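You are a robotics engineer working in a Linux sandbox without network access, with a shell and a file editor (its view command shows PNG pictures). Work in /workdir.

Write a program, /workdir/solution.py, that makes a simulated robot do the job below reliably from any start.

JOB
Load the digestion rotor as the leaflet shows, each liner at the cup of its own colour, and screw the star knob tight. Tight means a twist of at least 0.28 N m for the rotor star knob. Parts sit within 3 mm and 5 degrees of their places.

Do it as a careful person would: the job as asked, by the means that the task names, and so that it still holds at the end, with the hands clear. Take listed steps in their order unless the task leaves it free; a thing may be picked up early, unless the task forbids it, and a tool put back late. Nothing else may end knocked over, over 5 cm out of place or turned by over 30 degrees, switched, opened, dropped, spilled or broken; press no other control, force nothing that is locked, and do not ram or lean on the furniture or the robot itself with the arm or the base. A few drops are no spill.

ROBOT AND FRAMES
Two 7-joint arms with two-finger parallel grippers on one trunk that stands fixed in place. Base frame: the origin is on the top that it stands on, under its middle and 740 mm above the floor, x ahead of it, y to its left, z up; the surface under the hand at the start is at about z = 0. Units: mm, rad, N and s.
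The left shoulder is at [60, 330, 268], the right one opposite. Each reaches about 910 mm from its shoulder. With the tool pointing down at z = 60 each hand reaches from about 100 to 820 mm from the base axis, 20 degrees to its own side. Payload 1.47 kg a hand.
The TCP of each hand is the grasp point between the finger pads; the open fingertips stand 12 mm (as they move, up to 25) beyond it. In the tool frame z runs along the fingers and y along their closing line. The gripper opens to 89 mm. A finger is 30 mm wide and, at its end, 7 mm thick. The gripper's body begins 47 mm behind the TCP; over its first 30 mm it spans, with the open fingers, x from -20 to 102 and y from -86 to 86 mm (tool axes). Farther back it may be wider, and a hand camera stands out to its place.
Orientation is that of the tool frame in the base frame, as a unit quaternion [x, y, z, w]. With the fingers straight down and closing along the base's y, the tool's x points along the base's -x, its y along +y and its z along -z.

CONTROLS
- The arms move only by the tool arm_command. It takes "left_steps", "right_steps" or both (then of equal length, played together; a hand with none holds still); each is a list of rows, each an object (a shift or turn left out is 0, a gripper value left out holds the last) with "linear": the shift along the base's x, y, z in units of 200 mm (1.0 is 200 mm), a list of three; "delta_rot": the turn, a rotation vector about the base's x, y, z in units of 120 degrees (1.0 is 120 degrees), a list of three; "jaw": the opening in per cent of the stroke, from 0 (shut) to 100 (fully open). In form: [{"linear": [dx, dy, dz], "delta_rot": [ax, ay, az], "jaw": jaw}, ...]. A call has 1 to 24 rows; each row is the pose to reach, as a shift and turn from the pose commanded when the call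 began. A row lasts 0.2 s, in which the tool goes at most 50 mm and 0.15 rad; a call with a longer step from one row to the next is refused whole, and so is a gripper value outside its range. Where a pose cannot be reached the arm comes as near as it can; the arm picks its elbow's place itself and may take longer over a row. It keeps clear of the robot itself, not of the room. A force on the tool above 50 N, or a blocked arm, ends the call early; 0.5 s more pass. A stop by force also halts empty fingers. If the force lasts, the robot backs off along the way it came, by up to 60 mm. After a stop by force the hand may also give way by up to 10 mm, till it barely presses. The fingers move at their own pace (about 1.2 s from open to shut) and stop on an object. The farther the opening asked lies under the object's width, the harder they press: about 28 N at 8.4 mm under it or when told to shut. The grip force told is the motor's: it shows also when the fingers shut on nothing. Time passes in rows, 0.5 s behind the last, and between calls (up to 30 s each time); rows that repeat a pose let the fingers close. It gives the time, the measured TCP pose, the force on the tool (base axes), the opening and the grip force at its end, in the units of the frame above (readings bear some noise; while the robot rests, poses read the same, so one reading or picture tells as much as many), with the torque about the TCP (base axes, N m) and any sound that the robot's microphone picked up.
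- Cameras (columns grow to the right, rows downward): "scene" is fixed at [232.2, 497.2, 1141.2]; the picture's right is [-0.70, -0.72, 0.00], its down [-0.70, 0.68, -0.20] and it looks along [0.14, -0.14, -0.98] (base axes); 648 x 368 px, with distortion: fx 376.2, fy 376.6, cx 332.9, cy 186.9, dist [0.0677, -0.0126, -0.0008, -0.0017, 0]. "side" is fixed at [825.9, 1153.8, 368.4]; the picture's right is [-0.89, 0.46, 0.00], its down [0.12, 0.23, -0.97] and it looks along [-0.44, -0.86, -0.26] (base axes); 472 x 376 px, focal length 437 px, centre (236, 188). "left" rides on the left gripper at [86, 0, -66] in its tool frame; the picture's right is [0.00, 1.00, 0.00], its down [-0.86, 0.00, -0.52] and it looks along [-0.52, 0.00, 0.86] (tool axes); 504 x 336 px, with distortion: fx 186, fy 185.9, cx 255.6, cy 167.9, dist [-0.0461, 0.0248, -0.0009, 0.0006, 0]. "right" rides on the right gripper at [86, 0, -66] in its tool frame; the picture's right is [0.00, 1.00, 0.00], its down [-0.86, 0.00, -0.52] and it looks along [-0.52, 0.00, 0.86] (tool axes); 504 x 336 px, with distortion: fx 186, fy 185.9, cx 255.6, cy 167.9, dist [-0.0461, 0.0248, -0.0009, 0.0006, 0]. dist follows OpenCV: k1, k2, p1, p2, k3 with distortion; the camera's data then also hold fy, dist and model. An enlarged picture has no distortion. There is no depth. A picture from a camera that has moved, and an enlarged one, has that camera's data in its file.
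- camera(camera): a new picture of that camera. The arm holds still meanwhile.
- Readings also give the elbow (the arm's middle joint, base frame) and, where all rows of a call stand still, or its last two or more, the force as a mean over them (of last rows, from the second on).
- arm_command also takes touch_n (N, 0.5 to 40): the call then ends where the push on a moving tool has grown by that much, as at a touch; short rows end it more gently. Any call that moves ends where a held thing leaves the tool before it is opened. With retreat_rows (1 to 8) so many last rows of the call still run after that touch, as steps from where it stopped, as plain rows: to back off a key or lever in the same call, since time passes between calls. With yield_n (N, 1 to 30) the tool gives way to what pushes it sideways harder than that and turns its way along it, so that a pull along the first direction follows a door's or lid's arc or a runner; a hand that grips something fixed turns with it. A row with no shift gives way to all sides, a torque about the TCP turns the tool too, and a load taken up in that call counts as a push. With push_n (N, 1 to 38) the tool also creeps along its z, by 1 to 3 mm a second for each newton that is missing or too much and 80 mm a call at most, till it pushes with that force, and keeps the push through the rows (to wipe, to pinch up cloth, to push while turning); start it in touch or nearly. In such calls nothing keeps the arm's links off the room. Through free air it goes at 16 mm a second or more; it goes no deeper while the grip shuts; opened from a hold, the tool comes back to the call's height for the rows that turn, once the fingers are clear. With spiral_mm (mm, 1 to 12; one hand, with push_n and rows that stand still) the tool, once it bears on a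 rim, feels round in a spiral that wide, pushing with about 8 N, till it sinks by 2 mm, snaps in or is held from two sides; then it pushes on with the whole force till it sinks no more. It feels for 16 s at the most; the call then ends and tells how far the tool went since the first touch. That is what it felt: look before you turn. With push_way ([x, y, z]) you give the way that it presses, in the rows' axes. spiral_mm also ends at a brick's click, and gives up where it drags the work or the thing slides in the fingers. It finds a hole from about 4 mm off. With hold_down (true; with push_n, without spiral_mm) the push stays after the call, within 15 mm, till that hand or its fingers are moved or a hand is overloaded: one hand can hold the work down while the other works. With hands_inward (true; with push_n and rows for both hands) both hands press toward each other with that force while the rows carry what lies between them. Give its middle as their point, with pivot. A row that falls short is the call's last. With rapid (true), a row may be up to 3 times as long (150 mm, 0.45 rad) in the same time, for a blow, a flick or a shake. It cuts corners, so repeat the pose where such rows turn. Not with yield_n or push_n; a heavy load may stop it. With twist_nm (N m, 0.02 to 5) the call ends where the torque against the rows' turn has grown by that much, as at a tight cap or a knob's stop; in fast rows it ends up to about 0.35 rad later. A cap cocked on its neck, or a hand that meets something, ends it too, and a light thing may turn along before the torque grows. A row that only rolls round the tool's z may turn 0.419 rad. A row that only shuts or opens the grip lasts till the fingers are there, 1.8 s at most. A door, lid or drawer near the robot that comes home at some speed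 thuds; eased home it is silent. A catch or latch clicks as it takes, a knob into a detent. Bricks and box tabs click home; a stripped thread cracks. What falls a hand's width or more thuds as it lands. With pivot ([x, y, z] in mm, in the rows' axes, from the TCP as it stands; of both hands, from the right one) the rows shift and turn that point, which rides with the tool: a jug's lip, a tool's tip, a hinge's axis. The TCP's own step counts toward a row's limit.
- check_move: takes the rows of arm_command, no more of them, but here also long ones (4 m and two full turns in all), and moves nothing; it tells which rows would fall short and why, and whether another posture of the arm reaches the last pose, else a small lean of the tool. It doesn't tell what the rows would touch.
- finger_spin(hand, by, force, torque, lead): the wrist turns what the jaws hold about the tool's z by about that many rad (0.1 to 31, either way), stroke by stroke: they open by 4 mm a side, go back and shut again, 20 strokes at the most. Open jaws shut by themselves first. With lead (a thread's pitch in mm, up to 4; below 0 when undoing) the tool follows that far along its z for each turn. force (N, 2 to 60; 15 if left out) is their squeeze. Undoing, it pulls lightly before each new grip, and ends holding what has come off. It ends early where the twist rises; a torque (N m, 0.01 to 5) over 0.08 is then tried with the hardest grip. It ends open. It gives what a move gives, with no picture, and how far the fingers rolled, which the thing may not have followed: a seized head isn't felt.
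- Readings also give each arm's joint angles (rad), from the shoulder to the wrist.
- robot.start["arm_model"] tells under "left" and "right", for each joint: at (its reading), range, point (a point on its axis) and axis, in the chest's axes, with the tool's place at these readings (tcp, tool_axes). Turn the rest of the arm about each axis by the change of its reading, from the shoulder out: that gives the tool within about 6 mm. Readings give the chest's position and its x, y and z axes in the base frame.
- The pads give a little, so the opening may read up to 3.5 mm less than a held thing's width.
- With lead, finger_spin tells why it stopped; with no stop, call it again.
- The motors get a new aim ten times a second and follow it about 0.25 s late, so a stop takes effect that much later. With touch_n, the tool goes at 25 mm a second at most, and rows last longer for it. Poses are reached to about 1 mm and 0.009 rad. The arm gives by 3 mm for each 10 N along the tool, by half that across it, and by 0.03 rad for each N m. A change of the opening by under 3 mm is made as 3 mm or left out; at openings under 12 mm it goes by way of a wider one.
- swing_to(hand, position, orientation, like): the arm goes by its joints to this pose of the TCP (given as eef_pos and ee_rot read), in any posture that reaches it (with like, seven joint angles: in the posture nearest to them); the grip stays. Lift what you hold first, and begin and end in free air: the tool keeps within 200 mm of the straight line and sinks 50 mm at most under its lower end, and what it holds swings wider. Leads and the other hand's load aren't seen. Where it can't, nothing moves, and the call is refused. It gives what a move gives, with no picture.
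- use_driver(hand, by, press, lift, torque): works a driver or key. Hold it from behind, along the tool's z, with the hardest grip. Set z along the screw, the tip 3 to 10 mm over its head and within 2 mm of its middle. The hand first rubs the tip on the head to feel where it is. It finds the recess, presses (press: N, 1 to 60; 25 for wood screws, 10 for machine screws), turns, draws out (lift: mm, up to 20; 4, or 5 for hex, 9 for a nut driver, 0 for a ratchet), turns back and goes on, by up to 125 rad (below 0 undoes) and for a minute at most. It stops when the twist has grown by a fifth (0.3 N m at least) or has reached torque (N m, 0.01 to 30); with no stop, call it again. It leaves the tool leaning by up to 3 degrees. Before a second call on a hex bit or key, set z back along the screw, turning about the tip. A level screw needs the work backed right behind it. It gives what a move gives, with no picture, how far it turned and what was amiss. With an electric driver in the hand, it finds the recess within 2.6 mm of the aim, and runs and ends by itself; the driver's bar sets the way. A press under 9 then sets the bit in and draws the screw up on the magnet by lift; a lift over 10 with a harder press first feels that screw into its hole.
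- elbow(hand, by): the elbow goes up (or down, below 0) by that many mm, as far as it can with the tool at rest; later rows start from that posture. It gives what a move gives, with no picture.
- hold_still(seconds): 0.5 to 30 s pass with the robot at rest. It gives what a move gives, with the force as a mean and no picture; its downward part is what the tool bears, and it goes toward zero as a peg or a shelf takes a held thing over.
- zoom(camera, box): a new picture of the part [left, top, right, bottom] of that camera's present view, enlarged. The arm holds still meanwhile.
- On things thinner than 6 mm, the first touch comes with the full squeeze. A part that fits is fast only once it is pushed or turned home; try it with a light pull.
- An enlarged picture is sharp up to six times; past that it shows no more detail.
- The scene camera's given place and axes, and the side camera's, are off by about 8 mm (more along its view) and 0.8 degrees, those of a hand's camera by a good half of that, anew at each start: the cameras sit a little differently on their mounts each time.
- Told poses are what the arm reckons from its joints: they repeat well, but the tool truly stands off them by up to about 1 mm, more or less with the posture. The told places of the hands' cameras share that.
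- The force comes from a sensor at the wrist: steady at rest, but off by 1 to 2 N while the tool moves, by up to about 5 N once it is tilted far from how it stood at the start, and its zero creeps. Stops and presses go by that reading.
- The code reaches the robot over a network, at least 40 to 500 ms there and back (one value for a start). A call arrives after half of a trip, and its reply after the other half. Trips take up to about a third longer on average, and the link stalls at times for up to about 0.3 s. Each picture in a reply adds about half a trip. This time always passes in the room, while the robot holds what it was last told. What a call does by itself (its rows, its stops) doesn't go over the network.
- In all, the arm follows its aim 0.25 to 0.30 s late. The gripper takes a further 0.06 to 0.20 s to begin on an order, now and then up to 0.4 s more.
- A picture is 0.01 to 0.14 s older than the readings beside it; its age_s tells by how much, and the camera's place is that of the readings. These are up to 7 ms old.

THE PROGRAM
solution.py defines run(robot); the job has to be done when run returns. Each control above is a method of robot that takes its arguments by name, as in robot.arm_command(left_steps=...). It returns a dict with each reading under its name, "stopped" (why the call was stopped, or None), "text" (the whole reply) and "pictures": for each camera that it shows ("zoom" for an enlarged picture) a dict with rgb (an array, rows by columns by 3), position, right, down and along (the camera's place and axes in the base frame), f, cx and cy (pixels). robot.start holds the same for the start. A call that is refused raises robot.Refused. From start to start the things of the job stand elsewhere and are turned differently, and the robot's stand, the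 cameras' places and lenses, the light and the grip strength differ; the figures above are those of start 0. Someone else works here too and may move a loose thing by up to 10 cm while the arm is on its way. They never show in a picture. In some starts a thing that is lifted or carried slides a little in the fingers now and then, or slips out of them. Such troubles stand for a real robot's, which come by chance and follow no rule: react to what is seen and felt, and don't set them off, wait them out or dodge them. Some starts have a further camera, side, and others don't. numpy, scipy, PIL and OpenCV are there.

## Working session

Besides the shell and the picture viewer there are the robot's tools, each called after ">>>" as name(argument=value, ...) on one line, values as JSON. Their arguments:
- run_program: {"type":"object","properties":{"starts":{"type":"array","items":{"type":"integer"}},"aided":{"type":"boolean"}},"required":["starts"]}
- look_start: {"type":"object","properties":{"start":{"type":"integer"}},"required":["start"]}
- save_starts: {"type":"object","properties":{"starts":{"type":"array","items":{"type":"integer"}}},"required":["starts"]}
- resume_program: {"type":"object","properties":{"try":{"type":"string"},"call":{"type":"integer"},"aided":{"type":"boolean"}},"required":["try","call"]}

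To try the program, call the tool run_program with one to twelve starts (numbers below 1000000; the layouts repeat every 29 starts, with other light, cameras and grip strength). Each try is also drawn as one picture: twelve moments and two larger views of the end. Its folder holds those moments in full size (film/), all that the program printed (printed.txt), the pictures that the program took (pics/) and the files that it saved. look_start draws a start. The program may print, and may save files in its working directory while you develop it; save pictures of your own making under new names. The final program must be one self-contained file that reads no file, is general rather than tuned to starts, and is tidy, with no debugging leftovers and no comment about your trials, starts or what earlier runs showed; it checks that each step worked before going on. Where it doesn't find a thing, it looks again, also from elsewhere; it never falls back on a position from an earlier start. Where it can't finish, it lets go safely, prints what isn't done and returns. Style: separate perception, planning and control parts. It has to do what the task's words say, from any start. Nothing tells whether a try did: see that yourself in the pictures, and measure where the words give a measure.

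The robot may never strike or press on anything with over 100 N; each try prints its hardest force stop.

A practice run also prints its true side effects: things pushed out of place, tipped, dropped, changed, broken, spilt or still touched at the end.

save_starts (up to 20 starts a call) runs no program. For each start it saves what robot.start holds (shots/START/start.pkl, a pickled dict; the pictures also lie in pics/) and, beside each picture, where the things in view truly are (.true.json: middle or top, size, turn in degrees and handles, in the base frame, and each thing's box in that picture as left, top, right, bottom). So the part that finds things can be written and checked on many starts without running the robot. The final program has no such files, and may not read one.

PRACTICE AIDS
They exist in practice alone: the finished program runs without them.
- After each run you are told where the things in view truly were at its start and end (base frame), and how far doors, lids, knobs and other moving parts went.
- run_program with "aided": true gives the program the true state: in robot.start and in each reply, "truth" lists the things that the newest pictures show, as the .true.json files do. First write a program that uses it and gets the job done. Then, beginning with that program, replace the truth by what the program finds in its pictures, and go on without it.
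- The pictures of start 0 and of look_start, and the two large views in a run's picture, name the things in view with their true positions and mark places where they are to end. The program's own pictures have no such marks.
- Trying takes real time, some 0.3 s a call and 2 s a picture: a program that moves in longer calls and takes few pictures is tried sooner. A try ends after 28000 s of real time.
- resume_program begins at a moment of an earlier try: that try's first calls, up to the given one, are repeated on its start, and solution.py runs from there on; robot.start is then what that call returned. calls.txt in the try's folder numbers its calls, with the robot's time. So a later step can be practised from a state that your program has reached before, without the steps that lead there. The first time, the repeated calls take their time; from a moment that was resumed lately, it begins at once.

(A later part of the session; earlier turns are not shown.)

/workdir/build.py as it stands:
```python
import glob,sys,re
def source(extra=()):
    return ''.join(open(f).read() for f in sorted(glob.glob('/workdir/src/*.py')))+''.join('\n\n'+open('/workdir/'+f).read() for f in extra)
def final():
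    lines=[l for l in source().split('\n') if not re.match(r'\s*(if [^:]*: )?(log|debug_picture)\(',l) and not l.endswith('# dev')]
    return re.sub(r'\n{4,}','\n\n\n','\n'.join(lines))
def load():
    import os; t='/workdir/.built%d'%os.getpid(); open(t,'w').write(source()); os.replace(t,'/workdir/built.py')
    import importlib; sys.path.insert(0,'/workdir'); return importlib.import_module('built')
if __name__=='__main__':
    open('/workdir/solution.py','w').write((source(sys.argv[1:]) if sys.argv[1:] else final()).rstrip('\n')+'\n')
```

```bash
cd /workdir && python3 build.py && awk 'length>120' solution.py; python3 lint.py; wc solution.py; sed -n 1,470p solution.py
```

```text
unused []
undefined []
  2543  14968 125200 solution.py
"""Load the digestion rotor: sleeves, liners, lids, clamping cross, then the star knob.

The file has five parts: the things and their sizes, perception, planning, control, and the job.
Lengths are in mm, angles in rad, forces in N; places are in the robot's base frame.
"""
import itertools
from collections import Counter
from contextlib import contextmanager, suppress
from copy import copy
from dataclasses import dataclass, replace
from functools import lru_cache

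import cv2
import numpy as np
from scipy.optimize import linear_sum_assignment, minimize
from scipy.spatial.transform import Rotation

# ======================================================================================
# The things and their sizes
# ======================================================================================

UP = np.array([0.0, 0.0, 1.0])
HUES = {"red": 2.0, "yellow": 46.0, "green": 140.0, "blue": 220.0}

PLATE_RADIUS, PLATE_TOP = 90.3, 12.0
CUP_CIRCLE, CUP_OUTER, CUP_INNER, CUP_TOP = 56.15, 26.6, 22.2, 35.9
POST_RADIUS, POST_TOP = 14.0, 121.5
SPINDLE_RADIUS, SPINDLE_TIP, SPINDLE_TOP = 5.0, 4.1, 167.2
THREAD_LENGTH, THREAD_PITCH = 8.8, 1.5
LEAFLET_WIDTH, LEAFLET_LENGTH, LEAFLET_LEAN = 420.0, 300.0, np.radians(30)
WALL_BEHIND_LEAFLET, WALL_LEFT_OF_LEAFLET = 200.0, 1080.0   # the bench stands in a corner


def turn(angle):
    """The rotation matrix of a turn about the vertical."""
    c, s = np.cos(angle), np.sin(angle)
    return np.array([[c, -s, 0.0], [s, c, 0.0], [0.0, 0.0, 1.0]])


def spin(vector):
    """The rotation matrix of a rotation vector."""
    return Rotation.from_rotvec(vector).as_matrix()


def unit(vector):
    return vector / np.linalg.norm(vector, axis=-1, keepdims=True)


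def turn_between(a, b):
    """The smallest rotation that takes one unit vector to another."""
    axis = np.cross(a, b)
    if np.linalg.norm(axis) < 1e-9:
        axis = np.cross(a, np.roll(a, 1) + 0.1) * 1e-9
    return spin(unit(axis) * np.arctan2(np.linalg.norm(axis), np.dot(a, b)))


def heading(vector):
    return np.arctan2(vector[..., 1], vector[..., 0])


def toward(angle):
    """Level unit vectors with these headings."""
    return np.stack([np.cos(angle), np.sin(angle), np.zeros_like(angle)], axis=-1)


def wrap(angle, period=2 * np.pi):
    return (angle + period / 2) % period - period / 2


def level_distance(a, b):
    return np.linalg.norm((np.asarray(a) - b)[..., :2], axis=-1)


@dataclass(frozen=True, eq=False)
class Pose:
    """A place and an orientation. A thing's own origin is the middle of its underside."""
    p: np.ndarray
    R: np.ndarray

    @staticmethod
    def standing(x, y, z=0.0, yaw=0.0):
        return Pose(np.array([x, y, z], float), turn(yaw))

    def __matmul__(self, other):
        return Pose(self.p + self.R @ other.p, self.R @ other.R)

    def inverse(self):
        return Pose(-self.R.T @ self.p, self.R.T)

    def place(self, points):
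        return np.asarray(points) @ self.R.T + self.p

    def shifted(self, shift):
        return Pose(self.p + shift, self.R)

    def raised(self, height):
        return self.shifted(height * UP)

    def is_near(self, other, distance, angle):
        return np.linalg.norm(self.p - other.p) < distance and np.trace(self.R.T @ other.R) > 1 + 2 * np.cos(angle)

    @property
    def yaw(self):
        return heading(self.R[:, 0])

    @property
    def tilt(self):
        return np.arccos(np.clip(self.R[2, 2], -1, 1))


def stacked(poses):
    """The places and the orientations of poses, as two arrays."""
    return np.array([pose.p for pose in poses]), np.array([pose.R for pose in poses])


@dataclass(frozen=True, eq=False)
class Kind:
    """What all things of one kind share."""
    name: str
    solids: tuple        # upright cylinders: x, y, radius, bottom, top
    period: float = 0.0  # the turn after which it looks the same; 0 for a round thing

    @property
    def height(self):
        return max(solid[4] for solid in self.solids)

    @property
    def long(self):
        """Whether it is a tube, which topples more easily than it rights itself."""
        return self.height > 2 * self.radius

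    @property
    def small(self):
        """Whether it fits between the open fingers whichever way it lies."""
        return max(self.height, 2 * self.radius) < 50

    @property
    def radius(self):
        return max(np.hypot(solid[0], solid[1]) + solid[2] for solid in self.solids)


def ring_of(count, distance, radius, bottom, top):
    """Equal cylinders spaced evenly round the middle."""
    return tuple((x, y, radius, bottom, top) for x, y, _ in distance * toward(np.arange(count) * 2 * np.pi / count))


SLEEVE = Kind("sleeve", ((0, 0, 20.0, 0, 84.0),))
LINER = Kind("liner", ((0, 0, 16.0, 0, 104.0),))
LID = Kind("lid", ((0, 0, 12.5, 0, 8.0), (0, 0, 18.0, 8.0, 13.0), (0, 0, 9.0, 13.0, 28.0)))
CROSS = Kind("cross", ((0, 0, 24.0, 0, 30.0),) + ring_of(4, CUP_CIRCLE, 19.0, 0, 10) + ring_of(4, 31.0, 11.0, 0, 10),
             period=np.pi / 2)
KNOB = Kind("knob", ((0, 0, 10.0, 0, 8.0), (0, 0, 18.5, 8.0, 21.0)) + ring_of(5, 13.4, 8.5, 8.0, 21.0),
            period=2 * np.pi / 5)
ROTOR = Kind("rotor", ((0, 0, PLATE_RADIUS, 0, PLATE_TOP), (0, 0, POST_RADIUS, 0, POST_TOP),
                       (0, 0, SPINDLE_RADIUS, 0, SPINDLE_TOP)) + ring_of(4, CUP_CIRCLE, CUP_OUTER, 0, CUP_TOP),
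             period=np.pi / 2)
KIT = {SLEEVE: 4, LINER: 4, LID: 4, CROSS: 1, KNOB: 1}


@dataclass(eq=False)
class Thing:
    kind: Kind
    pose: Pose
    colour: str = None
    score: float = 0.0

    @property
    def top(self):
        return self.pose.place(self.kind.height * UP)

    @property
    def middle(self):
        return self.pose.place(self.kind.height / 2 * UP)

    @property
    def lowest(self):
        """The height of its lowest point."""
        return min(self.pose.place([x, y, z])[2] - radius * np.sin(self.pose.tilt)
                   for x, y, radius, *ends in self.kind.solids for z in ends)

    @property
    def upright(self):
        return self.pose.tilt < 0.06

    @property
    def stands(self):
        """Whether it stands upright on the table."""
        return self.upright and abs(self.pose.p[2]) < 3.0

    @property
    def toppled(self):
        return self.pose.tilt > 0.6

    @property
    def ball(self):
        """The middle and radius of a ball round the thing."""
        bottom = min(solid[3] for solid in self.kind.solids)
        half = (self.kind.height - bottom) / 2
        return self.pose.place((bottom + half) * UP), np.hypot(half, self.kind.radius)

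    def shifted(self, shift):
        return replace(self, pose=self.pose.shifted(shift))

    def turned(self, rotation):
        """The thing turned about its middle."""
        middle = self.middle
        return replace(self, pose=Pose(middle + rotation @ (self.pose.p - middle), rotation @ self.pose.R))

    def facing(self, direction):
        """A sleeve is the same at both ends: this takes the end toward a direction as its top."""
        if self.kind is SLEEVE and self.pose.R[:, 2] @ direction < 0:
            return self.turned(spin(np.pi * self.pose.R[:, 1]))
        return self


def best_scoring(things):
    return max(things, key=lambda thing: thing.score)


def arc(radius, z, count, centre=(0.0, 0.0), middle=0.0, span=2 * np.pi):
    """Points and tangents along a level arc."""
    angles = middle + ((np.arange(count) + 0.5) / count - 0.5) * span
    return radius * toward(angles) + [centre[0], centre[1], z], toward(angles + np.pi / 2)


def thing_skin(thing, scale=1.0):
    """Points on a thing's solids, or on a larger copy of it."""
    points = np.vstack([arc(radius, z, 12, (x, y))[0] for x, y, radius, bottom, top in thing.kind.solids
                        for z in np.linspace(bottom, top, int((top - bottom) / 25) + 2)])
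    return thing.middle + scale * (thing.pose.place(points) - thing.middle)


def distance_to(thing, points):
    """The distance of points from a thing; below 0 inside it."""
    local = (points - thing.pose.p) @ thing.pose.R
    distance = np.full(points.shape[:-1], np.inf)
    for x, y, radius, bottom, top in thing.kind.solids:
        aside = np.hypot(local[..., 0] - x, local[..., 1] - y) - radius
        above = np.maximum(bottom - local[..., 2], local[..., 2] - top)
        outside = np.hypot(np.maximum(aside, 0), np.maximum(above, 0))
        distance = np.minimum(distance, outside + np.minimum(np.maximum(aside, above), 0))
    return distance


def carried(frame, things):
    """Things with poses in some frame, now in the frame that this one is given in."""
    return [replace(thing, pose=frame @ thing.pose) for thing in things]


# ======================================================================================
# Perception
# ======================================================================================

class Picture:
    """A picture with its camera. `mount` is that camera's correction (turn, shift), shared by its pictures."""

    def __init__(self, shot, mount=None):
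        self.rgb = shot["rgb"]
        self.size = np.array(self.rgb.shape[1::-1])
        self.mount = np.zeros(6) if mount is None else mount
        u, _, v = np.linalg.svd(np.column_stack([shot["right"], shot["down"], shot["along"]]))
        self.told = Pose(np.asarray(shot["position"], float), u @ v)
        self.focal = np.array([shot["f"], shot.get("fy", shot["f"])])
        self.centre = np.array([shot["cx"], shot["cy"]]) - 0.5
        self.dist = shot.get("dist")
        self._maps = {}

    @property
    def pose(self):
        return self.told @ Pose(self.mount[3:], spin(self.mount[:3]))

    def project(self, points):
        """Pixel places of points; what lies behind or far beside the camera lands outside the picture."""
        pose = self.pose
        local = (points - pose.p) @ pose.R
        ray = local[..., :2] / np.maximum(local[..., 2:], 1e-3)
        if self.dist is not None:
            k1, k2, p1, p2, k3 = self.dist
            x, y = ray[..., 0], ray[..., 1]
            r2 = np.minimum(x * x + y * y, 3.0)
            gain = 1 + r2 * (k1 + r2 * (k2 + r2 * k3))
            ray = np.stack([x * gain + 2 * p1 * x * y + p2 * (r2 + 2 * x * x),
                            y * gain + 2 * p2 * x * y + p1 * (r2 + 2 * y * y)], axis=-1)
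        return np.clip(ray * self.focal + self.centre, -3e4, 3e4)

    def inside(self, pixels, border=1.0):
        return np.all((pixels >= border) & (pixels <= self.size - 1 - border), axis=-1)

    def scale(self, point):
        """Pixels per mm at a point."""
        pose = self.pose
        return self.focal[0] / max((point - pose.p) @ pose.R[:, 2], 1.0)

    def smooth(self, sigma):
        """The picture, blurred by about sigma pixels, on a logarithmic scale."""
        key = "smooth", round(np.log2(max(sigma, 0.7)) * 2)
        if key not in self._maps:
            blurred = cv2.GaussianBlur(self.rgb.astype(np.float32), (0, 0), 2 ** (key[1] / 2))
            self._maps[key] = np.log(blurred + 20)
        return self._maps[key]

    def edge_directions(self, sigma):
        """Per pixel, cosine and sine of twice the edge normal's angle, fading where there is only grain."""
        key = "edges", round(np.log2(max(sigma, 0.7)) * 2)
        if key not in self._maps:
            image = self.smooth(sigma)
            gx, gy = cv2.Scharr(image, -1, 1, 0) / 32, cv2.Scharr(image, -1, 0, 1) / 32
            xx, yy, xy = (gx * gx).sum(2), (gy * gy).sum(2), (gx * gy).sum(2)
            grain = max(6 * np.quantile((xx + yy)[::4, ::4], 0.35), (0.02 / 2 ** (key[1] / 2)) ** 2)
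            self._maps[key] = np.dstack([xx - yy, 2 * xy]) / (xx + yy + grain)[..., None]
        return self._maps[key]

    def colour(self, points):
        """The median colour at these points, or None if most of them are out of view."""
        pixels = self.project(points)
        seen = self.inside(pixels)
        return np.median(sample(self.rgb, pixels[seen]), axis=0) if seen.mean() >= 0.5 else None


def sample(image, pixels):
    """Interpolated values of an image at pixel places of any shape; 0 outside."""
    flat = pixels.reshape(-1, 2).astype(np.float32)
    padded = np.concatenate([flat, np.zeros((512 - len(flat) % 512, 2), np.float32)]).reshape(-1, 512, 2)
    values = cv2.remap(image, padded, None, cv2.INTER_LINEAR)
    return values.reshape(-1, *image.shape[2:])[:len(flat)].reshape(pixels.shape[:-1] + image.shape[2:])


def hue_and_saturation(rgb):
    hsv = cv2.cvtColor(np.asarray(rgb, np.float32).reshape(1, -1, 3) / 255, cv2.COLOR_RGB2HSV)
    hsv = hsv.reshape(np.shape(rgb))
    return hsv[..., 0], hsv[..., 1]


def hue_gaps(hue):
    """How far a hue lies from each of the four marking colours, in degrees."""
    return np.abs(wrap(np.asarray(hue)[..., None] - np.array(list(HUES.values())), 360.0))


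# ---- The leaflet and the rotor, from afar ---------------------------------------------

LEAFLET_STEP = 12.0
LEAFLET_PRINT = (  # the dark patches of its face: across, up, half width, half height, darkness
    (-150, 172, 43, 24, 1.0), (-150, 205, 8, 25, 0.7), (-52, 170, 42, 22, 0.4), (-52, 205, 33, 26, 0.8),
    (50, 170, 40, 22, 0.4), (50, 205, 30, 26, 0.35), (152, 170, 37, 22, 0.4), (152, 205, 28, 26, 0.25),
    (-152, 42, 37, 30, 0.4), (-152, 88, 30, 14, 0.9), (-52, 22, 52, 16, 0.45), (-52, 76, 19, 15, 1.2),
    (52, 48, 46, 28, 1.0), (52, 85, 36, 34, 1.0), (152, 68, 45, 45, 1.1), (-70, 288, 135, 11, 0.5),
    (-17, 128, 12, 10, 1.0))


def leaflet_pattern():
    """Sample places across and up the leaflet's face, and how light it is at each."""
    across = np.arange(-LEAFLET_WIDTH / 2, LEAFLET_WIDTH / 2 - 1, LEAFLET_STEP) + LEAFLET_STEP / 2
    up = np.arange(0, LEAFLET_LENGTH - 1, LEAFLET_STEP) + LEAFLET_STEP / 2
    light = np.zeros((len(up), len(across)))
    for u, v, half_u, half_v, darkness in LEAFLET_PRINT:
        reach = np.hypot((across[None] - u) / (half_u + 3), (up[:, None] - v) / (half_v + 3))
        light = np.minimum(light, -darkness * np.clip((1.15 - reach) / 0.4, 0, 1))
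    return across, up, light


def leaflet_face(pose, across, up):
    """Points on the face of a leaflet whose x runs along its foot and whose y points to the wall."""
    slope = np.array([0.0, np.sin(LEAFLET_LEAN), np.cos(LEAFLET_LEAN)])
    return pose.place(up[:, None, None] * slope + across[None, :, None] * np.array([1.0, 0.0, 0.0]))


def leaflet_likeness(pictures, points, patterns, windows):
    """Evidence for each pattern (a column, with its window) in each set of face points (a row)."""
    total = 0.0
    for picture in pictures:
        pixels = picture.project(points)
        seen = picture.inside(pixels).astype(np.float32)
        sigma = 4 * picture.focal[0] / max(picture.pose.p[2] - 100, 200)
        light = sample(picture.smooth(sigma)[..., 1].copy(), pixels) * seen
        count = np.maximum(seen @ windows, 1.0)
        light_sum, pattern_sum = light @ windows, seen @ patterns
        joint = light @ patterns - light_sum * pattern_sum / count
        light_spread = light ** 2 @ windows - light_sum ** 2 / count + count * 0.01
        pattern_spread = seen @ patterns ** 2 - pattern_sum ** 2 / count + 1.0
        total = total + np.maximum(joint, 0) ** 2 / (light_spread * pattern_spread) * count / windows.sum(0)
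    return total


def refine_leaflet(pictures, guess):
    across, up, light = leaflet_pattern()
    pattern = light.reshape(-1, 1)

    def moved(x):
        return Pose(guess.p + [x[0], x[1], 0], turn(x[2] / 200) @ guess.R)

    def cost(x):
        points = leaflet_face(moved(x), across, up).reshape(1, -1, 3)
        return -leaflet_likeness(pictures, points, pattern, np.ones_like(pattern)).item()

    best = minimize(cost, np.zeros(3), method="Nelder-Mead",
                    options={"initial_simplex": np.vstack([np.zeros(3), 8 * np.eye(3)]), "xatol": 0.5, "fatol": 1e-3})
    return moved(best.x), -best.fun


def find_leaflet(pictures):
    """The pose of the leaflet's foot and the evidence for it, searched all over the table."""
    across, up, light = leaflet_pattern()
    strip = np.arange(-900, 901, LEAFLET_STEP)
    shifts = len(strip) - len(across) + 1
    patterns, windows = np.zeros((2, len(up), len(strip), shifts), np.float32)
    for i in range(shifts):
        patterns[:, i:i + len(across), i], windows[:, i:i + len(across), i] = light, 1
    patterns, windows = patterns.reshape(-1, shifts), windows.reshape(-1, shifts)
    distances = np.arange(100, 850, 18.0)
    found = []
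    for yaw in np.radians(np.arange(-180, 1, 6.0)):
        feet = [Pose(distance * turn(yaw)[:, 1], turn(yaw)) for distance in distances]
        points = np.array([leaflet_face(foot, strip, up).reshape(-1, 3) for foot in feet], np.float32)
        evidence = leaflet_likeness(pictures, points, patterns, windows)
        i, j = np.unravel_index(evidence.argmax(), evidence.shape)
        found.append((evidence[i, j], feet[i].shifted((strip[j] - across[0]) * feet[i].R[:, 0])))
    found.sort(key=lambda item: -item[0])
    return max((refine_leaflet(pictures, pose) for _, pose in found[:4]), key=lambda item: item[1])


def table_grid(centre, reach, step, height):
    axis = np.arange(-reach, reach + step / 2, step)
    x, y = np.meshgrid(centre[0] + axis, centre[1] + axis)
    return np.dstack([x, y, np.full_like(x, height)])


def ring_kernel(step, *rings):
    """A filter that adds up the weighted means over rings, each given as (inner, outer, weight)."""
    half = int(max(ring[1] for ring in rings) / step) + 1
    radius = np.hypot(*np.mgrid[-half:half + 1, -half:half + 1]) * step
    kernel = np.zeros_like(radius)
    for inner, outer, weight in rings:
        cover = np.clip(np.minimum(radius - inner if inner else step, outer - radius) / step + 0.5, 0, 1)
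        kernel += weight * cover / cover.sum()
    return kernel.astype(np.float32)


def find_rotor(picture, centre, reach):
    """The rotor, by its four coloured cups: its pose, their colours in turn, and a score up to 1."""
    step = 3.0 if reach > 150 else 1.5
    grid = table_grid(centre, reach + PLATE_RADIUS, step, CUP_TOP - 4)
    hue, saturation = hue_and_saturation(sample(picture.rgb, picture.project(grid)))
    members = np.clip((saturation[..., None] - 0.22) / 0.2, 0, 1) * np.clip(2 - hue_gaps(hue) / [12, 10, 30, 20], 0, 1)
    kernel = ring_kernel(step, (CUP_INNER - 1, CUP_OUTER, 1.0), (0, 9, -0.5), (36, 42, -1.0))
    rings = cv2.filter2D(members.astype(np.float32), -1, kernel)
    any_ring = np.maximum(rings.max(2), 0)
    best = (-1.0,)
    for yaw in np.radians(np.arange(0, 90, step)):
        offsets = np.rint(CUP_CIRCLE / step * toward(yaw + np.arange(4) * np.pi / 2)[:, :2]).astype(int)
        total = sum(np.roll(any_ring, (-dy, -dx), (0, 1)) for dx, dy in offsets)
        row, column = np.unravel_index(total.argmax(), total.shape)
        if total[row, column] > best[0]:
            best = total[row, column], yaw, row, column, offsets
    _, yaw, row, column, offsets = best
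    match = rings[(row + offsets[:, 1]) % len(rings), (column + offsets[:, 0]) % len(rings)]
    cups, colours = linear_sum_assignment(-match)
    pose = Pose.standing(*grid[row, column, :2], yaw=yaw)
    return pose, [list(HUES)[i] for i in colours], match[cups, colours].mean()


# ---- Outlines, and their fit to a picture ---------------------------------------------

def uprights(feet, bottom, top, count):
    """Points and tangents along upright lines."""
    points = (feet[:, None] + np.linspace(bottom, top, count)[:, None] * UP).reshape(-1, 3)
    return points, np.tile(UP, (len(points), 1))


def flanks(radius, bottom, top, count, eye):
    """Points and tangents along the two silhouette lines of an upright cylinder."""
```

>>> run_program(starts=[186,187,188,189,190,191,192,193,194,195,196,197])

```text
start 186: the program ran to its end; ended at 1071 s after 505 calls; force stops 0; side effects: none; picture: runs/054_start186/film.png
truly, at the start (base frame, mm): digestion rotor middle [253.0, 204.0, 84.0], turned -66.0 degrees; pressure sleeve middle [377.0, 88.0, 42.0], turned 38.0 degrees; red banded liner middle [162.0, -63.0, 52.0], turned -68.0 degrees; liner lid middle [370.0, 355.0, 14.0], turned 99.0 degrees; pressure sleeve middle [446.0, 234.0, 42.0], turned -117.0 degrees; yellow banded liner middle [196.0, -14.0, 52.0], turned 60.0 degrees; liner lid middle [563.0, 280.0, 14.0], turned 94.0 degrees; pressure sleeve middle [471.0, 166.0, 42.0], turned 122.0 degrees; green banded liner middle [322.0, -31.0, 52.0], turned -64.0 degrees; liner lid middle [192.0, 413.0, 14.0], turned -52.0 degrees; pressure sleeve middle [450.0, 445.0, 42.0], turned -35.0 degrees; blue banded liner middle [252.0, -96.0, 52.0], turned -78.0 degrees; liner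 lid middle [86.0, 147.0, 14.0], turned -91.0 degrees; rotor clamping cross middle [606.0, 464.0, 15.0], turned -144.0 degrees; rotor star knob middle [35.0, -132.0, 11.0], turned -67.0 degrees; leaflet middle [511.0, -62.0, 133.0], turned -135.0 degrees
truly, at the end (base frame, mm): digestion rotor middle [253.0, 204.0, 84.0], turned -66.0 degrees; pressure sleeve middle [201.0, 224.0, 56.0], turned -33.0 degrees; red banded liner middle [200.0, 224.0, 66.0], turned -16.0 degrees; liner lid middle [201.0, 224.0, 124.0], turned -41.0 degrees; pressure sleeve middle [234.0, 151.0, 56.0], turned 172.0 degrees; yellow banded liner middle [234.0, 151.0, 66.0], turned 56.0 degrees; liner lid middle [274.0, 256.0, 124.0], turned 84.0 degrees; pressure sleeve middle [306.0, 184.0, 56.0], turned 110.0 degrees; green banded liner middle [306.0, 184.0, 66.0], turned -31.0 degrees; liner lid middle [306.0, 184.0, 124.0], turned -113.0 degrees; pressure sleeve middle [273.0, 256.0, 56.0], turned -17.0 degrees; blue banded liner middle [273.0, 256.0, 66.0], turned 20.0 degrees; liner lid middle [234.0, 151.0, 124.0], turned -61.0 degrees; rotor clamping cross middle [254.0, 203.0, 138.0], turned 114.0 degrees; rotor star knob middle [253.0, 204.0, 164.0], turned -112.0 degrees
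knob: a move was stopped: stopped in row 14 (right hand): the arm was blocked (forearm on something outside); the commanded pose is now the measured one
The rotor is loaded and the knob tightened to 0.45 N m.

start 187: the program ran to its end; ended at 815 s after 469 calls; force stops 0; side effects: none; picture: runs/054_start187/film.png
truly, at the start (base frame, mm): digestion rotor middle [184.0, 174.0, 84.0], turned -47.0 degrees; pressure sleeve middle [436.0, 273.0, 42.0], turned -38.0 degrees; red banded liner middle [231.0, -88.0, 52.0], turned -71.0 degrees; liner lid middle [347.0, 413.0, 14.0], turned -135.0 degrees; pressure sleeve middle [334.0, 248.0, 42.0], turned -47.0 degrees; yellow banded liner middle [157.0, -48.0, 52.0], turned -114.0 degrees; liner lid middle [386.0, 98.0, 14.0], turned 175.0 degrees; pressure sleeve middle [372.0, 319.0, 42.0], turned -129.0 degrees; green banded liner middle [308.0, -9.0, 52.0], turned 38.0 degrees; liner lid middle [168.0, -135.0, 14.0], turned -97.0 degrees; pressure sleeve middle [584.0, 238.0, 42.0], turned -116.0 degrees; blue banded liner middle [85.0, 39.0, 52.0], turned 34.0 degrees; liner lid middle [242.0, 10.0, 14.0], turned -77.0 degrees; rotor clamping cross middle [554.0, 485.0, 15.0], turned -64.0 degrees; rotor star knob middle [97.0, -104.0, 11.0], turned 11.0 degrees; leaflet middle [500.0, -44.0, 133.0], turned -133.0 degrees
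truly, at the end (base frame, mm): digestion rotor middle [184.0, 174.0, 84.0], turned -47.0 degrees; pressure sleeve middle [128.0, 176.0, 56.0], turned -159.0 degrees; red banded liner middle [128.0, 177.0, 66.0], turned 167.0 degrees; liner lid middle [240.0, 171.0, 124.0], turned 174.0 degrees; pressure sleeve middle [182.0, 118.0, 56.0], turned -118.0 degrees; yellow banded liner middle [182.0, 118.0, 66.0], turned -96.0 degrees; liner lid middle [182.0, 118.0, 124.0], turned 143.0 degrees; pressure sleeve middle [186.0, 230.0, 56.0], turned -140.0 degrees; green banded liner middle [240.0, 172.0, 66.0], turned 69.0 degrees; liner lid middle [128.0, 176.0, 124.0], turned -138.0 degrees; pressure sleeve middle [240.0, 172.0, 56.0], turned -108.0 degrees; blue banded liner middle [186.0, 230.0, 66.0], turned -108.0 degrees; liner lid middle [186.0, 230.0, 124.0], turned 12.0 degrees; rotor clamping cross middle [184.0, 174.0, 138.0], turned -137.0 degrees; rotor star knob middle [184.0, 174.0, 164.0], turned 34.0 degrees
The rotor is loaded and the knob tightened to 0.46 N m.

start 188: the program ran to its end; ended at 988 s after 558 calls; force stops 0; side effects: none; picture: runs/054_start188/film.png
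truly, at the start (base frame, mm): digestion rotor middle [355.0, -229.0, 84.0], turned -51.0 degrees; pressure sleeve middle [59.0, -202.0, 42.0], turned 25.0 degrees; red banded liner middle [707.0, -241.0, 52.0], turned -88.0 degrees; liner lid middle [433.0, -92.0, 14.0], turned -166.0 degrees; pressure sleeve middle [281.0, -65.0, 42.0], turned 150.0 degrees; yellow banded liner middle [470.0, -328.0, 52.0], turned -174.0 degrees; liner lid middle [246.0, -374.0, 14.0], turned -35.0 degrees; pressure sleeve middle [234.0, -141.0, 42.0], turned 5.0 degrees; green banded liner middle [540.0, -242.0, 52.0], turned -41.0 degrees; liner lid middle [632.0, -292.0, 14.0], turned -59.0 degrees; pressure sleeve middle [177.0, -38.0, 42.0], turned -112.0 degrees; blue banded liner middle [554.0, -372.0, 52.0], turned -147.0 degrees; liner lid middle [402.0, -405.0, 14.0], turned 143.0 degrees; rotor clamping cross middle [162.0, 133.0, 15.0], turned 85.0 degrees; rotor star knob middle [698.0, -458.0, 11.0], turned -10.0 degrees; leaflet middle [564.0, 0.0, 133.0], turned -44.0 degrees
truly, at the end (base frame, mm): digestion rotor middle [355.0, -230.0, 84.0], turned -52.0 degrees; pressure sleeve middle [411.0, -237.0, 56.0], turned -46.0 degrees; red banded liner middle [300.0, -223.0, 66.0], turned 171.0 degrees; liner lid middle [300.0, -223.0, 124.0], turned -75.0 degrees; pressure sleeve middle [363.0, -174.0, 56.0], turned 153.0 degrees; yellow banded liner middle [349.0, -286.0, 66.0], turned 117.0 degrees; liner lid middle [411.0, -237.0, 124.0], turned -3.0 degrees; pressure sleeve middle [349.0, -286.0, 56.0], turned -102.0 degrees; green banded liner middle [411.0, -237.0, 66.0], turned -36.0 degrees; liner lid middle [349.0, -286.0, 124.0], turned -102.0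 degrees; pressure sleeve middle [300.0, -223.0, 56.0], turned -48.0 degrees; blue banded liner middle [363.0, -174.0, 66.0], turned -95.0 degrees; liner lid middle [363.0, -174.0, 124.0], turned -166.0 degrees; rotor clamping cross middle [356.0, -230.0, 138.0], turned 128.0 degrees; rotor star knob middle [355.0, -230.0, 164.0], turned 42.0 degrees
liner at the red cup: a move was stopped: stopped in row 4 (right hand): the held thing left the tool; the commanded pose is now the measured one
lid at the yellow cup: a move was stopped: stopped in row 5 (right hand): the held thing left the tool; the commanded pose is now the measured one
The rotor is loaded and the knob tightened to 0.48 N m.

start 189: the program ran to its end; ended at 936 s after 479 calls; force stops 0; side effects: none; picture: runs/054_start189/film.png
truly, at the start (base frame, mm): digestion rotor middle [333.0, 221.0, 84.0], turned -127.0 degrees; pressure sleeve middle [404.0, 86.0, 42.0], turned -74.0 degrees; red banded liner middle [205.0, -49.0, 52.0], turned 38.0 degrees; liner lid middle [555.0, 320.0, 14.0], turned 100.0 degrees; pressure sleeve middle [252.0, 414.0, 42.0], turned 92.0 degrees; yellow banded liner middle [204.0, 88.0, 52.0], turned -155.0 degrees; liner lid middle [429.0, 410.0, 14.0], turned -22.0 degrees; pressure sleeve middle [517.0, 186.0, 42.0], turned -174.0 degrees; green banded liner middle [369.0, 28.0, 52.0], turned -72.0 degrees; liner lid middle [273.0, 11.0, 14.0], turned -88.0 degrees; pressure sleeve middle [632.0, 233.0, 42.0], turned 96.0 degrees; blue banded liner middle [169.0, 6.0, 52.0], turned 77.0 degrees; liner lid middle [156.0, 135.0, 14.0], turned 97.0 degrees; rotor clamping cross middle [489.0, 543.0, 15.0], turned -8.0 degrees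; rotor star knob middle [255.0, -130.0, 11.0], turned 113.0 degrees; leaflet middle [529.0, -26.0, 133.0], turned -135.0 degrees
truly, at the end (base frame, mm): digestion rotor middle [333.0, 221.0, 84.0], turned -127.0 degrees; pressure sleeve middle [390.0, 229.0, 56.0], turned -6.0 degrees; red banded liner middle [326.0, 278.0, 66.0], turned 175.0 degrees; liner lid middle [278.0, 213.0, 124.0], turned -10.0 degrees; pressure sleeve middle [326.0, 277.0, 56.0], turned 150.0 degrees; yellow banded liner middle [278.0, 213.0, 66.0], turned 117.0 degrees; liner lid middle [342.0, 166.0, 124.0], turned -63.0 degrees; pressure sleeve middle [342.0, 166.0, 56.0], turned 103.0 degrees; green banded liner middle [341.0, 167.0, 66.0], turned -71.0 degrees; liner lid middle [326.0, 278.0, 124.0], turned -10.0 degrees; pressure sleeve middle [278.0, 213.0, 56.0], turned 4.0 degrees; blue banded liner middle [390.0, 229.0, 66.0], turned 139.0 degrees; liner lid middle [389.0, 229.0, 124.0], turned 144.0 degrees; rotor clamping cross middle [334.0, 221.0, 138.0], turned -37.0 degrees; rotor star knob middle [333.0, 221.0, 164.0], turned -152.0 degrees
The rotor is loaded and the knob tightened to 0.45 N m.

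start 190: the program ran to its end; ended at 799 s after 508 calls; force stops 0; side effects: none; picture: runs/054_start190/film.png
truly, at the start (base frame, mm): digestion rotor middle [341.0, 211.0, 84.0], turned -137.0 degrees; pressure sleeve middle [693.0, 246.0, 42.0], turned -31.0 degrees; red banded liner middle [245.0, -77.0, 52.0], turned 136.0 degrees; liner lid middle [398.0, 334.0, 14.0], turned -139.0 degrees; pressure sleeve middle [574.0, 246.0, 42.0], turned 144.0 degrees; yellow banded liner middle [100.0, 171.0, 52.0], turned -64.0 degrees; liner lid middle [603.0, 356.0, 14.0], turned -76.0 degrees; pressure sleeve middle [633.0, 431.0, 42.0], turned 99.0 degrees; green banded liner middle [370.0, 42.0, 52.0], turned -135.0 degrees; liner lid middle [221.0, 356.0, 14.0], turned -173.0 degrees; pressure sleeve middle [263.0, 434.0, 42.0], turned 97.0 degrees; blue banded liner middle [228.0, 100.0, 52.0], turned -117.0 degrees; liner lid middle [297.0, -17.0, 14.0], turned 28.0 degrees; rotor clamping cross middle [497.0, 562.0, 15.0], turned 86.0 degrees; rotor star knob middle [132.0, -91.0, 11.0], turned -158.0 degrees; leaflet middle [531.0, -16.0, 133.0], turned -134.0 degrees
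truly, at the end (base frame, mm): digestion rotor middle [341.0, 211.0, 84.0], turned -137.0 degrees; pressure sleeve middle [343.0, 267.0, 56.0], turned -13.0 degrees; red banded liner middle [343.0, 268.0, 66.0], turned -174.0 degrees; liner lid middle [343.0, 268.0, 124.0], turned -121.0 degrees; pressure sleeve middle [338.0, 155.0, 56.0], turned 101.0 degrees; yellow banded liner middle [285.0, 213.0, 66.0], turned -147.0 degrees; liner lid middle [285.0, 213.0, 124.0], turned 159.0 degrees; pressure sleeve middle [285.0, 213.0, 56.0], turned -64.0 degrees; green banded liner middle [338.0, 155.0, 66.0], turned -147.0 degrees; liner lid middle [396.0, 209.0, 124.0], turned 157.0 degrees; pressure sleeve middle [396.0, 209.0, 56.0], turned -107.0 degrees; blue banded liner middle [396.0, 209.0, 66.0], turned -78.0 degrees; liner lid middle [338.0, 155.0, 124.0], turned 65.0 degrees; rotor clamping cross middle [341.0, 211.0, 138.0], turned 43.0 degrees; rotor star knob middle [341.0, 211.0, 164.0], turned -105.0 degrees
sleeve at the green cup: a move was stopped: stopped in row 11 (left hand): the held thing left the tool; the commanded pose is now the measured one
The rotor is loaded and the knob tightened to 0.46 N m.

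start 191: the program ran to its end; ended at 744 s after 473 calls; force stops 0; side effects: none; picture: runs/054_start191/film.png
truly, at the start (base frame, mm): digestion rotor middle [339.0, 222.0, 84.0], turned 47.0 degrees; pressure sleeve middle [479.0, 278.0, 42.0], turned -89.0 degrees; red banded liner middle [196.0, -38.0, 52.0], turned -152.0 degrees; liner lid middle [476.0, 488.0, 14.0], turned -13.0 degrees; pressure sleeve middle [559.0, 305.0, 42.0], turned -72.0 degrees; yellow banded liner middle [254.0, 29.0, 52.0], turned -20.0 degrees; liner lid middle [582.0, 504.0, 14.0], turned -139.0 degrees; pressure sleeve middle [475.0, 161.0, 42.0], turned 101.0 degrees; green banded liner middle [320.0, 0.0, 52.0], turned -5.0 degrees; liner lid middle [417.0, 87.0, 14.0], turned -85.0 degrees; pressure sleeve middle [533.0, 203.0, 42.0], turned -146.0 degrees; blue banded liner middle [302.0, 64.0, 52.0], turned 34.0 degrees; liner lid middle [266.0, -119.0, 14.0], turned -134.0 degrees; rotor clamping cross middle [711.0, 440.0, 15.0], turned 4.0 degrees; rotor star knob middle [125.0, -3.0, 11.0], turned -91.0 degrees; leaflet middle [523.0, -25.0, 133.0], turned -135.0 degrees
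truly, at the end (base frame, mm): digestion rotor middle [339.0, 222.0, 84.0], turned 47.0 degrees; pressure sleeve middle [341.0, 166.0, 56.0], turned -168.0 degrees; red banded liner middle [341.0, 166.0, 66.0], turned -131.0 degrees; liner lid middle [337.0, 278.0, 124.0], turned -12.0 degrees; pressure sleeve middle [337.0, 279.0, 56.0], turned 9.0 degrees; yellow banded liner middle [395.0, 224.0, 66.0], turned 22.0 degrees; liner lid middle [341.0, 166.0, 124.0], turned 172.0 degrees; pressure sleeve middle [395.0, 224.0, 56.0], turned 112.0 degrees; green banded liner middle [337.0, 279.0, 66.0], turned 97.0 degrees; liner lid middle [282.0, 220.0, 124.0], turned 156.0 degrees; pressure sleeve middle [282.0, 220.0, 56.0], turned 75.0 degrees; blue banded liner middle [282.0, 220.0, 66.0], turned 6.0 degrees; liner lid middle [395.0, 223.0, 124.0], turned 17.0 degrees; rotor clamping cross middle [339.0, 222.0, 138.0], turned -43.0 degrees; rotor star knob middle [339.0, 222.0, 164.0], turned -73.0 degrees
The rotor is loaded and the knob tightened to 0.46 N m.

start 192: the program ran to its end; ended at 762 s after 479 calls; force stops 0; side effects: none; picture: runs/054_start192/film.png
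truly, at the start (base frame, mm): digestion rotor middle [382.0, 139.0, 84.0], turned -37.0 degrees; pressure sleeve middle [224.0, 283.0, 42.0], turned 58.0 degrees; red banded liner middle [272.0, -83.0, 52.0], turned -160.0 degrees; liner lid middle [356.0, 366.0, 14.0], turned -7.0 degrees; pressure sleeve middle [562.0, 229.0, 42.0], turned 75.0 degrees; yellow banded liner middle [235.0, 200.0, 52.0], turned 23.0 degrees; liner lid middle [473.0, 259.0, 14.0], turned -88.0 degrees; pressure sleeve middle [487.0, 626.0, 42.0], turned -175.0 degrees; green banded liner middle [269.0, -8.0, 52.0], turned 144.0 degrees; liner lid middle [153.0, 221.0, 14.0], turned -77.0 degrees; pressure sleeve middle [614.0, 368.0, 42.0], turned 51.0 degrees; blue banded liner middle [166.0, 66.0, 52.0], turned -108.0 degrees; liner lid middle [206.0, -136.0, 14.0], turned -53.0 degrees; rotor clamping cross middle [477.0, 425.0, 15.0], turned 162.0 degrees; rotor star knob middle [108.0, 131.0, 11.0], turned -105.0 degrees; leaflet middle [544.0, -25.0, 133.0], turned -136.0 degrees
truly, at the end (base frame, mm): digestion rotor middle [382.0, 139.0, 84.0], turned -37.0 degrees; pressure sleeve middle [438.0, 146.0, 56.0], turned 6.0 degrees; red banded liner middle [327.0, 131.0, 66.0], turned 117.0 degrees; liner lid middle [327.0, 130.0, 124.0], turned -98.0 degrees; pressure sleeve middle [390.0, 83.0, 56.0], turned 44.0 degrees; yellow banded liner middle [390.0, 82.0, 66.0], turned -1.0 degrees; liner lid middle [390.0, 82.0, 124.0], turned -110.0 degrees; pressure sleeve middle [327.0, 130.0, 56.0], turned -7.0 degrees; green banded liner middle [438.0, 146.0, 66.0], turned -174.0 degrees; liner lid middle [437.0, 147.0, 124.0], turned -59.0 degrees; pressure sleeve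 middle [374.0, 194.0, 56.0], turned 141.0 degrees; blue banded liner middle [375.0, 194.0, 66.0], turned 32.0 degrees; liner lid middle [374.0, 193.0, 124.0], turned 46.0 degrees; rotor clamping cross middle [383.0, 138.0, 138.0], turned 53.0 degrees; rotor star knob middle [382.0, 139.0, 164.0], turned 4.0 degrees
The rotor is loaded and the knob tightened to 0.47 N m.

start 193: the program ran to its end; ended at 733 s after 445 calls; force stops 0; side effects: none; picture: runs/054_start193/film.png
truly, at the start (base frame, mm): digestion rotor middle [323.0, 187.0, 84.0], turned -141.0 degrees; pressure sleeve middle [327.0, 487.0, 42.0], turned -2.0 degrees; red banded liner middle [194.0, -88.0, 52.0], turned -62.0 degrees; liner lid middle [530.0, 206.0, 14.0], turned 97.0 degrees; pressure sleeve middle [217.0, 336.0, 42.0], turned 72.0 degrees; yellow banded liner middle [202.0, 13.0, 52.0], turned -23.0 degrees; liner lid middle [149.0, 270.0, 14.0], turned -15.0 degrees; pressure sleeve middle [437.0, 372.0, 42.0], turned -49.0 degrees; green banded liner middle [289.0, -38.0, 52.0], turned -157.0 degrees; liner lid middle [260.0, 49.0, 14.0], turned 58.0 degrees; pressure sleeve middle [627.0, 434.0, 42.0], turned -96.0 degrees; blue banded liner middle [166.0, 118.0, 52.0], turned 69.0 degrees; liner lid middle [368.0, 33.0, 14.0], turned -114.0 degrees; rotor clamping cross middle [700.0, 295.0, 15.0], turned 134.0 degrees; rotor star knob middle [110.0, 51.0, 11.0], turned -1.0 degrees; leaflet middle [513.0, -30.0, 133.0], turned -135.0 degrees
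truly, at the end (base frame, mm): digestion rotor middle [322.0, 187.0, 84.0], turned -142.0 degrees; pressure sleeve middle [315.0, 131.0, 56.0], turned -129.0 degrees; red banded liner middle [329.0, 242.0, 66.0], turned -47.0 degrees; liner lid middle [329.0, 242.0, 124.0], turned 102.0 degrees; pressure sleeve middle [377.0, 180.0, 56.0], turned 46.0 degrees; yellow banded liner middle [266.0, 193.0, 66.0], turned -121.0 degrees; liner lid middle [377.0, 180.0, 124.0], turned -22.0 degrees; pressure sleeve middle [329.0, 242.0, 56.0], turned 32.0 degrees; green banded liner middle [315.0, 131.0, 66.0], turned -170.0 degrees; liner lid middle [266.0, 193.0, 124.0], turned -9.0 degrees; pressure sleeve middle [266.0, 193.0, 56.0], turned 97.0 degrees; blue banded liner middle [377.0, 180.0, 66.0], turned 100.0 degrees; liner lid middle [315.0, 130.0, 124.0], turned -162.0 degrees; rotor clamping cross middle [322.0, 186.0, 138.0], turned 128.0 degrees; rotor star knob middle [322.0, 187.0, 164.0], turned -38.0 degrees
The rotor is loaded and the knob tightened to 0.46 N m.

start 194: the program ran to its end; ended at 804 s after 504 calls; force stops 0; side effects: none; picture: runs/054_start194/film.png
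truly, at the start (base frame, mm): digestion rotor middle [332.0, 178.0, 84.0], turned -131.0 degrees; pressure sleeve middle [593.0, 343.0, 42.0], turned 132.0 degrees; red banded liner middle [217.0, 3.0, 52.0], turned -104.0 degrees; liner lid middle [268.0, 341.0, 14.0], turned 117.0 degrees; pressure sleeve middle [461.0, 281.0, 42.0], turned -51.0 degrees; yellow banded liner middle [161.0, 296.0, 52.0], turned -97.0 degrees; liner lid middle [562.0, 425.0, 14.0], turned 167.0 degrees; pressure sleeve middle [376.0, 363.0, 42.0], turned 58.0 degrees; green banded liner middle [231.0, 83.0, 52.0], turned 172.0 degrees; liner lid middle [170.0, 148.0, 14.0], turned 52.0 degrees; pressure sleeve middle [514.0, 497.0, 42.0], turned 142.0 degrees; blue banded liner middle [169.0, 35.0, 52.0], turned -36.0 degrees; liner lid middle [101.0, 203.0, 14.0], turned -165.0 degrees; rotor clamping cross middle [711.0, 440.0, 15.0], turned -67.0 degrees; rotor star knob middle [60.0, 71.0, 11.0], turned -167.0 degrees; leaflet middle [604.0, 44.0, 133.0], turned -138.0 degrees
truly, at the end (base frame, mm): digestion rotor middle [332.0, 178.0, 84.0], turned -131.0 degrees; pressure sleeve middle [389.0, 181.0, 56.0], turned 106.0 degrees; red banded liner middle [329.0, 234.0, 66.0], turned 18.0 degrees; liner lid middle [330.0, 234.0, 124.0], turned 141.0 degrees; pressure sleeve middle [329.0, 234.0, 56.0], turned 31.0 degrees; yellow banded liner middle [277.0, 174.0, 66.0], turned 148.0 degrees; liner lid middle [277.0, 174.0, 124.0], turned 30.0 degrees; pressure sleeve middle [336.0, 122.0, 56.0], turned -28.0 degrees; green banded liner middle [336.0, 122.0, 66.0], turned 174.0 degrees; liner lid middle [336.0, 122.0, 124.0], turned 76.0 degrees; pressure sleeve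 middle [277.0, 174.0, 56.0], turned -13.0 degrees; blue banded liner middle [389.0, 181.0, 66.0], turned 19.0 degrees; liner lid middle [389.0, 181.0, 124.0], turned -131.0 degrees; rotor clamping cross middle [333.0, 178.0, 138.0], turned -131.0 degrees; rotor star knob middle [332.0, 178.0, 164.0], turned 175.0 degrees
lid at the blue cup: the part is no longer where it was
The rotor is loaded and the knob tightened to 0.48 N m.

start 195: the program ran to its end; ended at 743 s after 450 calls; force stops 0; side effects: none; picture: runs/054_start195/film.png
truly, at the start (base frame, mm): digestion rotor middle [330.0, -172.0, 84.0], turned -137.0 degrees; pressure sleeve middle [268.0, -365.0, 42.0], turned 110.0 degrees; red banded liner middle [557.0, -205.0, 52.0], turned 84.0 degrees; liner lid middle [294.0, 73.0, 14.0], turned 134.0 degrees; pressure sleeve middle [480.0, -125.0, 42.0], turned -70.0 degrees; yellow banded liner middle [455.0, -346.0, 52.0], turned -6.0 degrees; liner lid middle [197.0, -105.0, 14.0], turned -37.0 degrees; pressure sleeve middle [48.0, -183.0, 42.0], turned -171.0 degrees; green banded liner middle [496.0, -234.0, 52.0], turned -159.0 degrees; liner lid middle [393.0, -423.0, 14.0], turned 82.0 degrees; pressure sleeve middle [196.0, -313.0, 42.0], turned -135.0 degrees; blue banded liner middle [546.0, -466.0, 52.0], turned 145.0 degrees; liner lid middle [349.0, -475.0, 14.0], turned 99.0 degrees; rotor clamping cross middle [170.0, 108.0, 15.0], turned 49.0 degrees; rotor star knob middle [609.0, -366.0, 11.0], turned -107.0 degrees; leaflet middle [591.0, -32.0, 133.0], turned -45.0 degrees
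truly, at the end (base frame, mm): digestion rotor middle [330.0, -172.0, 84.0], turned -137.0 degrees; pressure sleeve middle [328.0, -228.0, 56.0], turned 69.0 degrees; red banded liner middle [331.0, -115.0, 66.0], turned 123.0 degrees; liner lid middle [329.0, -228.0, 124.0], turned 63.0 degrees; pressure sleeve middle [274.0, -170.0, 56.0], turned 89.0 degrees; yellow banded liner middle [274.0, -170.0, 66.0], turned 144.0 degrees; liner lid middle [274.0, -169.0, 124.0], turned 1.0 degrees; pressure sleeve middle [331.0, -115.0, 56.0], turned 158.0 degrees; green banded liner middle [328.0, -228.0, 66.0], turned 128.0 degrees; liner lid middle [387.0, -173.0, 124.0], turned 120.0 degrees; pressure sleeve middle [386.0, -174.0, 56.0], turned -127.0 degrees; blue banded liner middle [386.0, -174.0, 66.0], turned -178.0 degrees; liner lid middle [332.0, -115.0, 124.0], turned 168.0 degrees; rotor clamping cross middle [331.0, -172.0, 138.0], turned 43.0 degrees; rotor star knob middle [330.0, -172.0, 164.0], turned -79.0 degrees
The rotor is loaded and the knob tightened to 0.47 N m.

start 196: the program ran to its end; ended at 922 s after 474 calls; force stops 0; side effects: none; picture: runs/054_start196/film.png
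truly, at the start (base frame, mm): digestion rotor middle [302.0, 165.0, 84.0], turned -130.0 degrees; pressure sleeve middle [502.0, 366.0, 42.0], turned -24.0 degrees; red banded liner middle [112.0, -46.0, 52.0], turned 135.0 degrees; liner lid middle [638.0, 314.0, 14.0], turned 20.0 degrees; pressure sleeve middle [404.0, 59.0, 42.0], turned -46.0 degrees; yellow banded liner middle [131.0, 136.0, 52.0], turned 179.0 degrees; liner lid middle [381.0, 388.0, 14.0], turned 87.0 degrees; pressure sleeve middle [289.0, 459.0, 42.0], turned -160.0 degrees; green banded liner middle [210.0, -20.0, 52.0], turned 154.0 degrees; liner lid middle [347.0, 10.0, 14.0], turned -16.0 degrees; pressure sleeve middle [394.0, 292.0, 42.0], turned -116.0 degrees; blue banded liner middle [49.0, 115.0, 52.0], turned -179.0 degrees; liner lid middle [217.0, 298.0, 14.0], turned 103.0 degrees; rotor clamping cross middle [601.0, 457.0, 15.0], turned -27.0 degrees; rotor star knob middle [163.0, -95.0, 11.0], turned -150.0 degrees; leaflet middle [500.0, -54.0, 133.0], turned -135.0 degrees
truly, at the end (base frame, mm): digestion rotor middle [302.0, 165.0, 84.0], turned -130.0 degrees; pressure sleeve middle [246.0, 160.0, 56.0], turned 174.0 degrees; red banded liner middle [298.0, 221.0, 66.0], turned -92.0 degrees; liner lid middle [246.0, 160.0, 124.0], turned -75.0 degrees; pressure sleeve middle [358.0, 170.0, 56.0], turned -79.0 degrees; yellow banded liner middle [246.0, 160.0, 66.0], turned 115.0 degrees; liner lid middle [307.0, 109.0, 124.0], turned 33.0 degrees; pressure sleeve middle [298.0, 221.0, 56.0], turned -104.0 degrees; green banded liner middle [306.0, 109.0, 66.0], turned 158.0 degrees; liner lid middle [299.0, 221.0, 124.0], turned 89.0 degrees; pressure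 sleeve middle [307.0, 109.0, 56.0], turned -173.0 degrees; blue banded liner middle [358.0, 170.0, 66.0], turned -113.0 degrees; liner lid middle [359.0, 169.0, 124.0], turned 57.0 degrees; rotor clamping cross middle [303.0, 165.0, 138.0], turned -41.0 degrees; rotor star knob middle [302.0, 165.0, 164.0], turned -91.0 degrees
sleeve at the yellow cup: a move was stopped: stopped in row 5 (left hand): the held thing left the tool; the commanded pose is now the measured one
sleeve at the yellow cup: a move was stopped: stopped in row 15 (left hand): the held thing left the tool; the commanded pose is now the measured one
The rotor is loaded and the knob tightened to 0.50 N m.

start 197: the program ran to its end; ended at 692 s after 449 calls; force stops 0; side effects: none; picture: runs/054_start197/film.png
truly, at the start (base frame, mm): digestion rotor middle [339.0, 198.0, 84.0], turned -135.0 degrees; pressure sleeve middle [256.0, 494.0, 42.0], turned -125.0 degrees; red banded liner middle [256.0, -88.0, 52.0], turned -51.0 degrees; liner lid middle [463.0, 385.0, 14.0], turned 34.0 degrees; pressure sleeve middle [567.0, 301.0, 42.0], turned 121.0 degrees; yellow banded liner middle [158.0, 127.0, 52.0], turned 168.0 degrees; liner lid middle [162.0, 278.0, 14.0], turned -41.0 degrees; pressure sleeve middle [643.0, 441.0, 42.0], turned -62.0 degrees; green banded liner middle [258.0, 14.0, 52.0], turned 144.0 degrees; liner lid middle [376.0, 414.0, 14.0], turned -23.0 degrees; pressure sleeve middle [492.0, 163.0, 42.0], turned 169.0 degrees; blue banded liner middle [68.0, 57.0, 52.0], turned 61.0 degrees; liner lid middle [392.0, 57.0, 14.0], turned -126.0 degrees; rotor clamping cross middle [522.0, 561.0, 15.0], turned 47.0 degrees; rotor star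 knob middle [146.0, -37.0, 11.0], turned -127.0 degrees; leaflet middle [560.0, -1.0, 133.0], turned -134.0 degrees
truly, at the end (base frame, mm): digestion rotor middle [339.0, 198.0, 84.0], turned -135.0 degrees; pressure sleeve middle [395.0, 198.0, 56.0], turned 155.0 degrees; red banded liner middle [339.0, 254.0, 66.0], turned -1.0 degrees; liner lid middle [340.0, 142.0, 124.0], turned -17.0 degrees; pressure sleeve middle [340.0, 141.0, 56.0], turned 31.0 degrees; yellow banded liner middle [283.0, 198.0, 66.0], turned 82.0 degrees; liner lid middle [396.0, 198.0, 124.0], turned -51.0 degrees; pressure sleeve middle [283.0, 198.0, 56.0], turned 138.0 degrees; green banded liner middle [340.0, 141.0, 66.0], turned 146.0 degrees; liner lid middle [340.0, 254.0, 124.0], turned -3.0 degrees; pressure sleeve middle [340.0, 254.0, 56.0], turned -101.0 degrees; blue banded liner middle [396.0, 198.0, 66.0], turned 159.0 degrees; liner lid middle [283.0, 198.0, 124.0], turned -176.0 degrees; rotor clamping cross middle [340.0, 198.0, 138.0], turned -45.0 degrees; rotor star knob middle [339.0, 198.0, 164.0], turned -87.0 degrees
The rotor is loaded and the knob tightened to 0.48 N m.
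```

```bash
cd /workdir && cat runs/054_start186/printed.txt; ls runs/054_start186 | head; grep -n -i "block" runs/054_start186/calls.txt | cut -c1-400; wc -l runs/054_start186/calls.txt; grep -l -i "forearm\|blocked" runs/*/printed.txt runs/*/calls.txt 2>/dev/null
```

```text
knob: a move was stopped: stopped in row 14 (right hand): the arm was blocked (forearm on something outside); the commanded pose is now the measured one
The rotor is loaded and the knob tightened to 0.45 N m.
calls.txt
film
film.png
pics
printed.txt
solution.py
505 runs/054_start186/calls.txt
runs/054_start186/printed.txt
```

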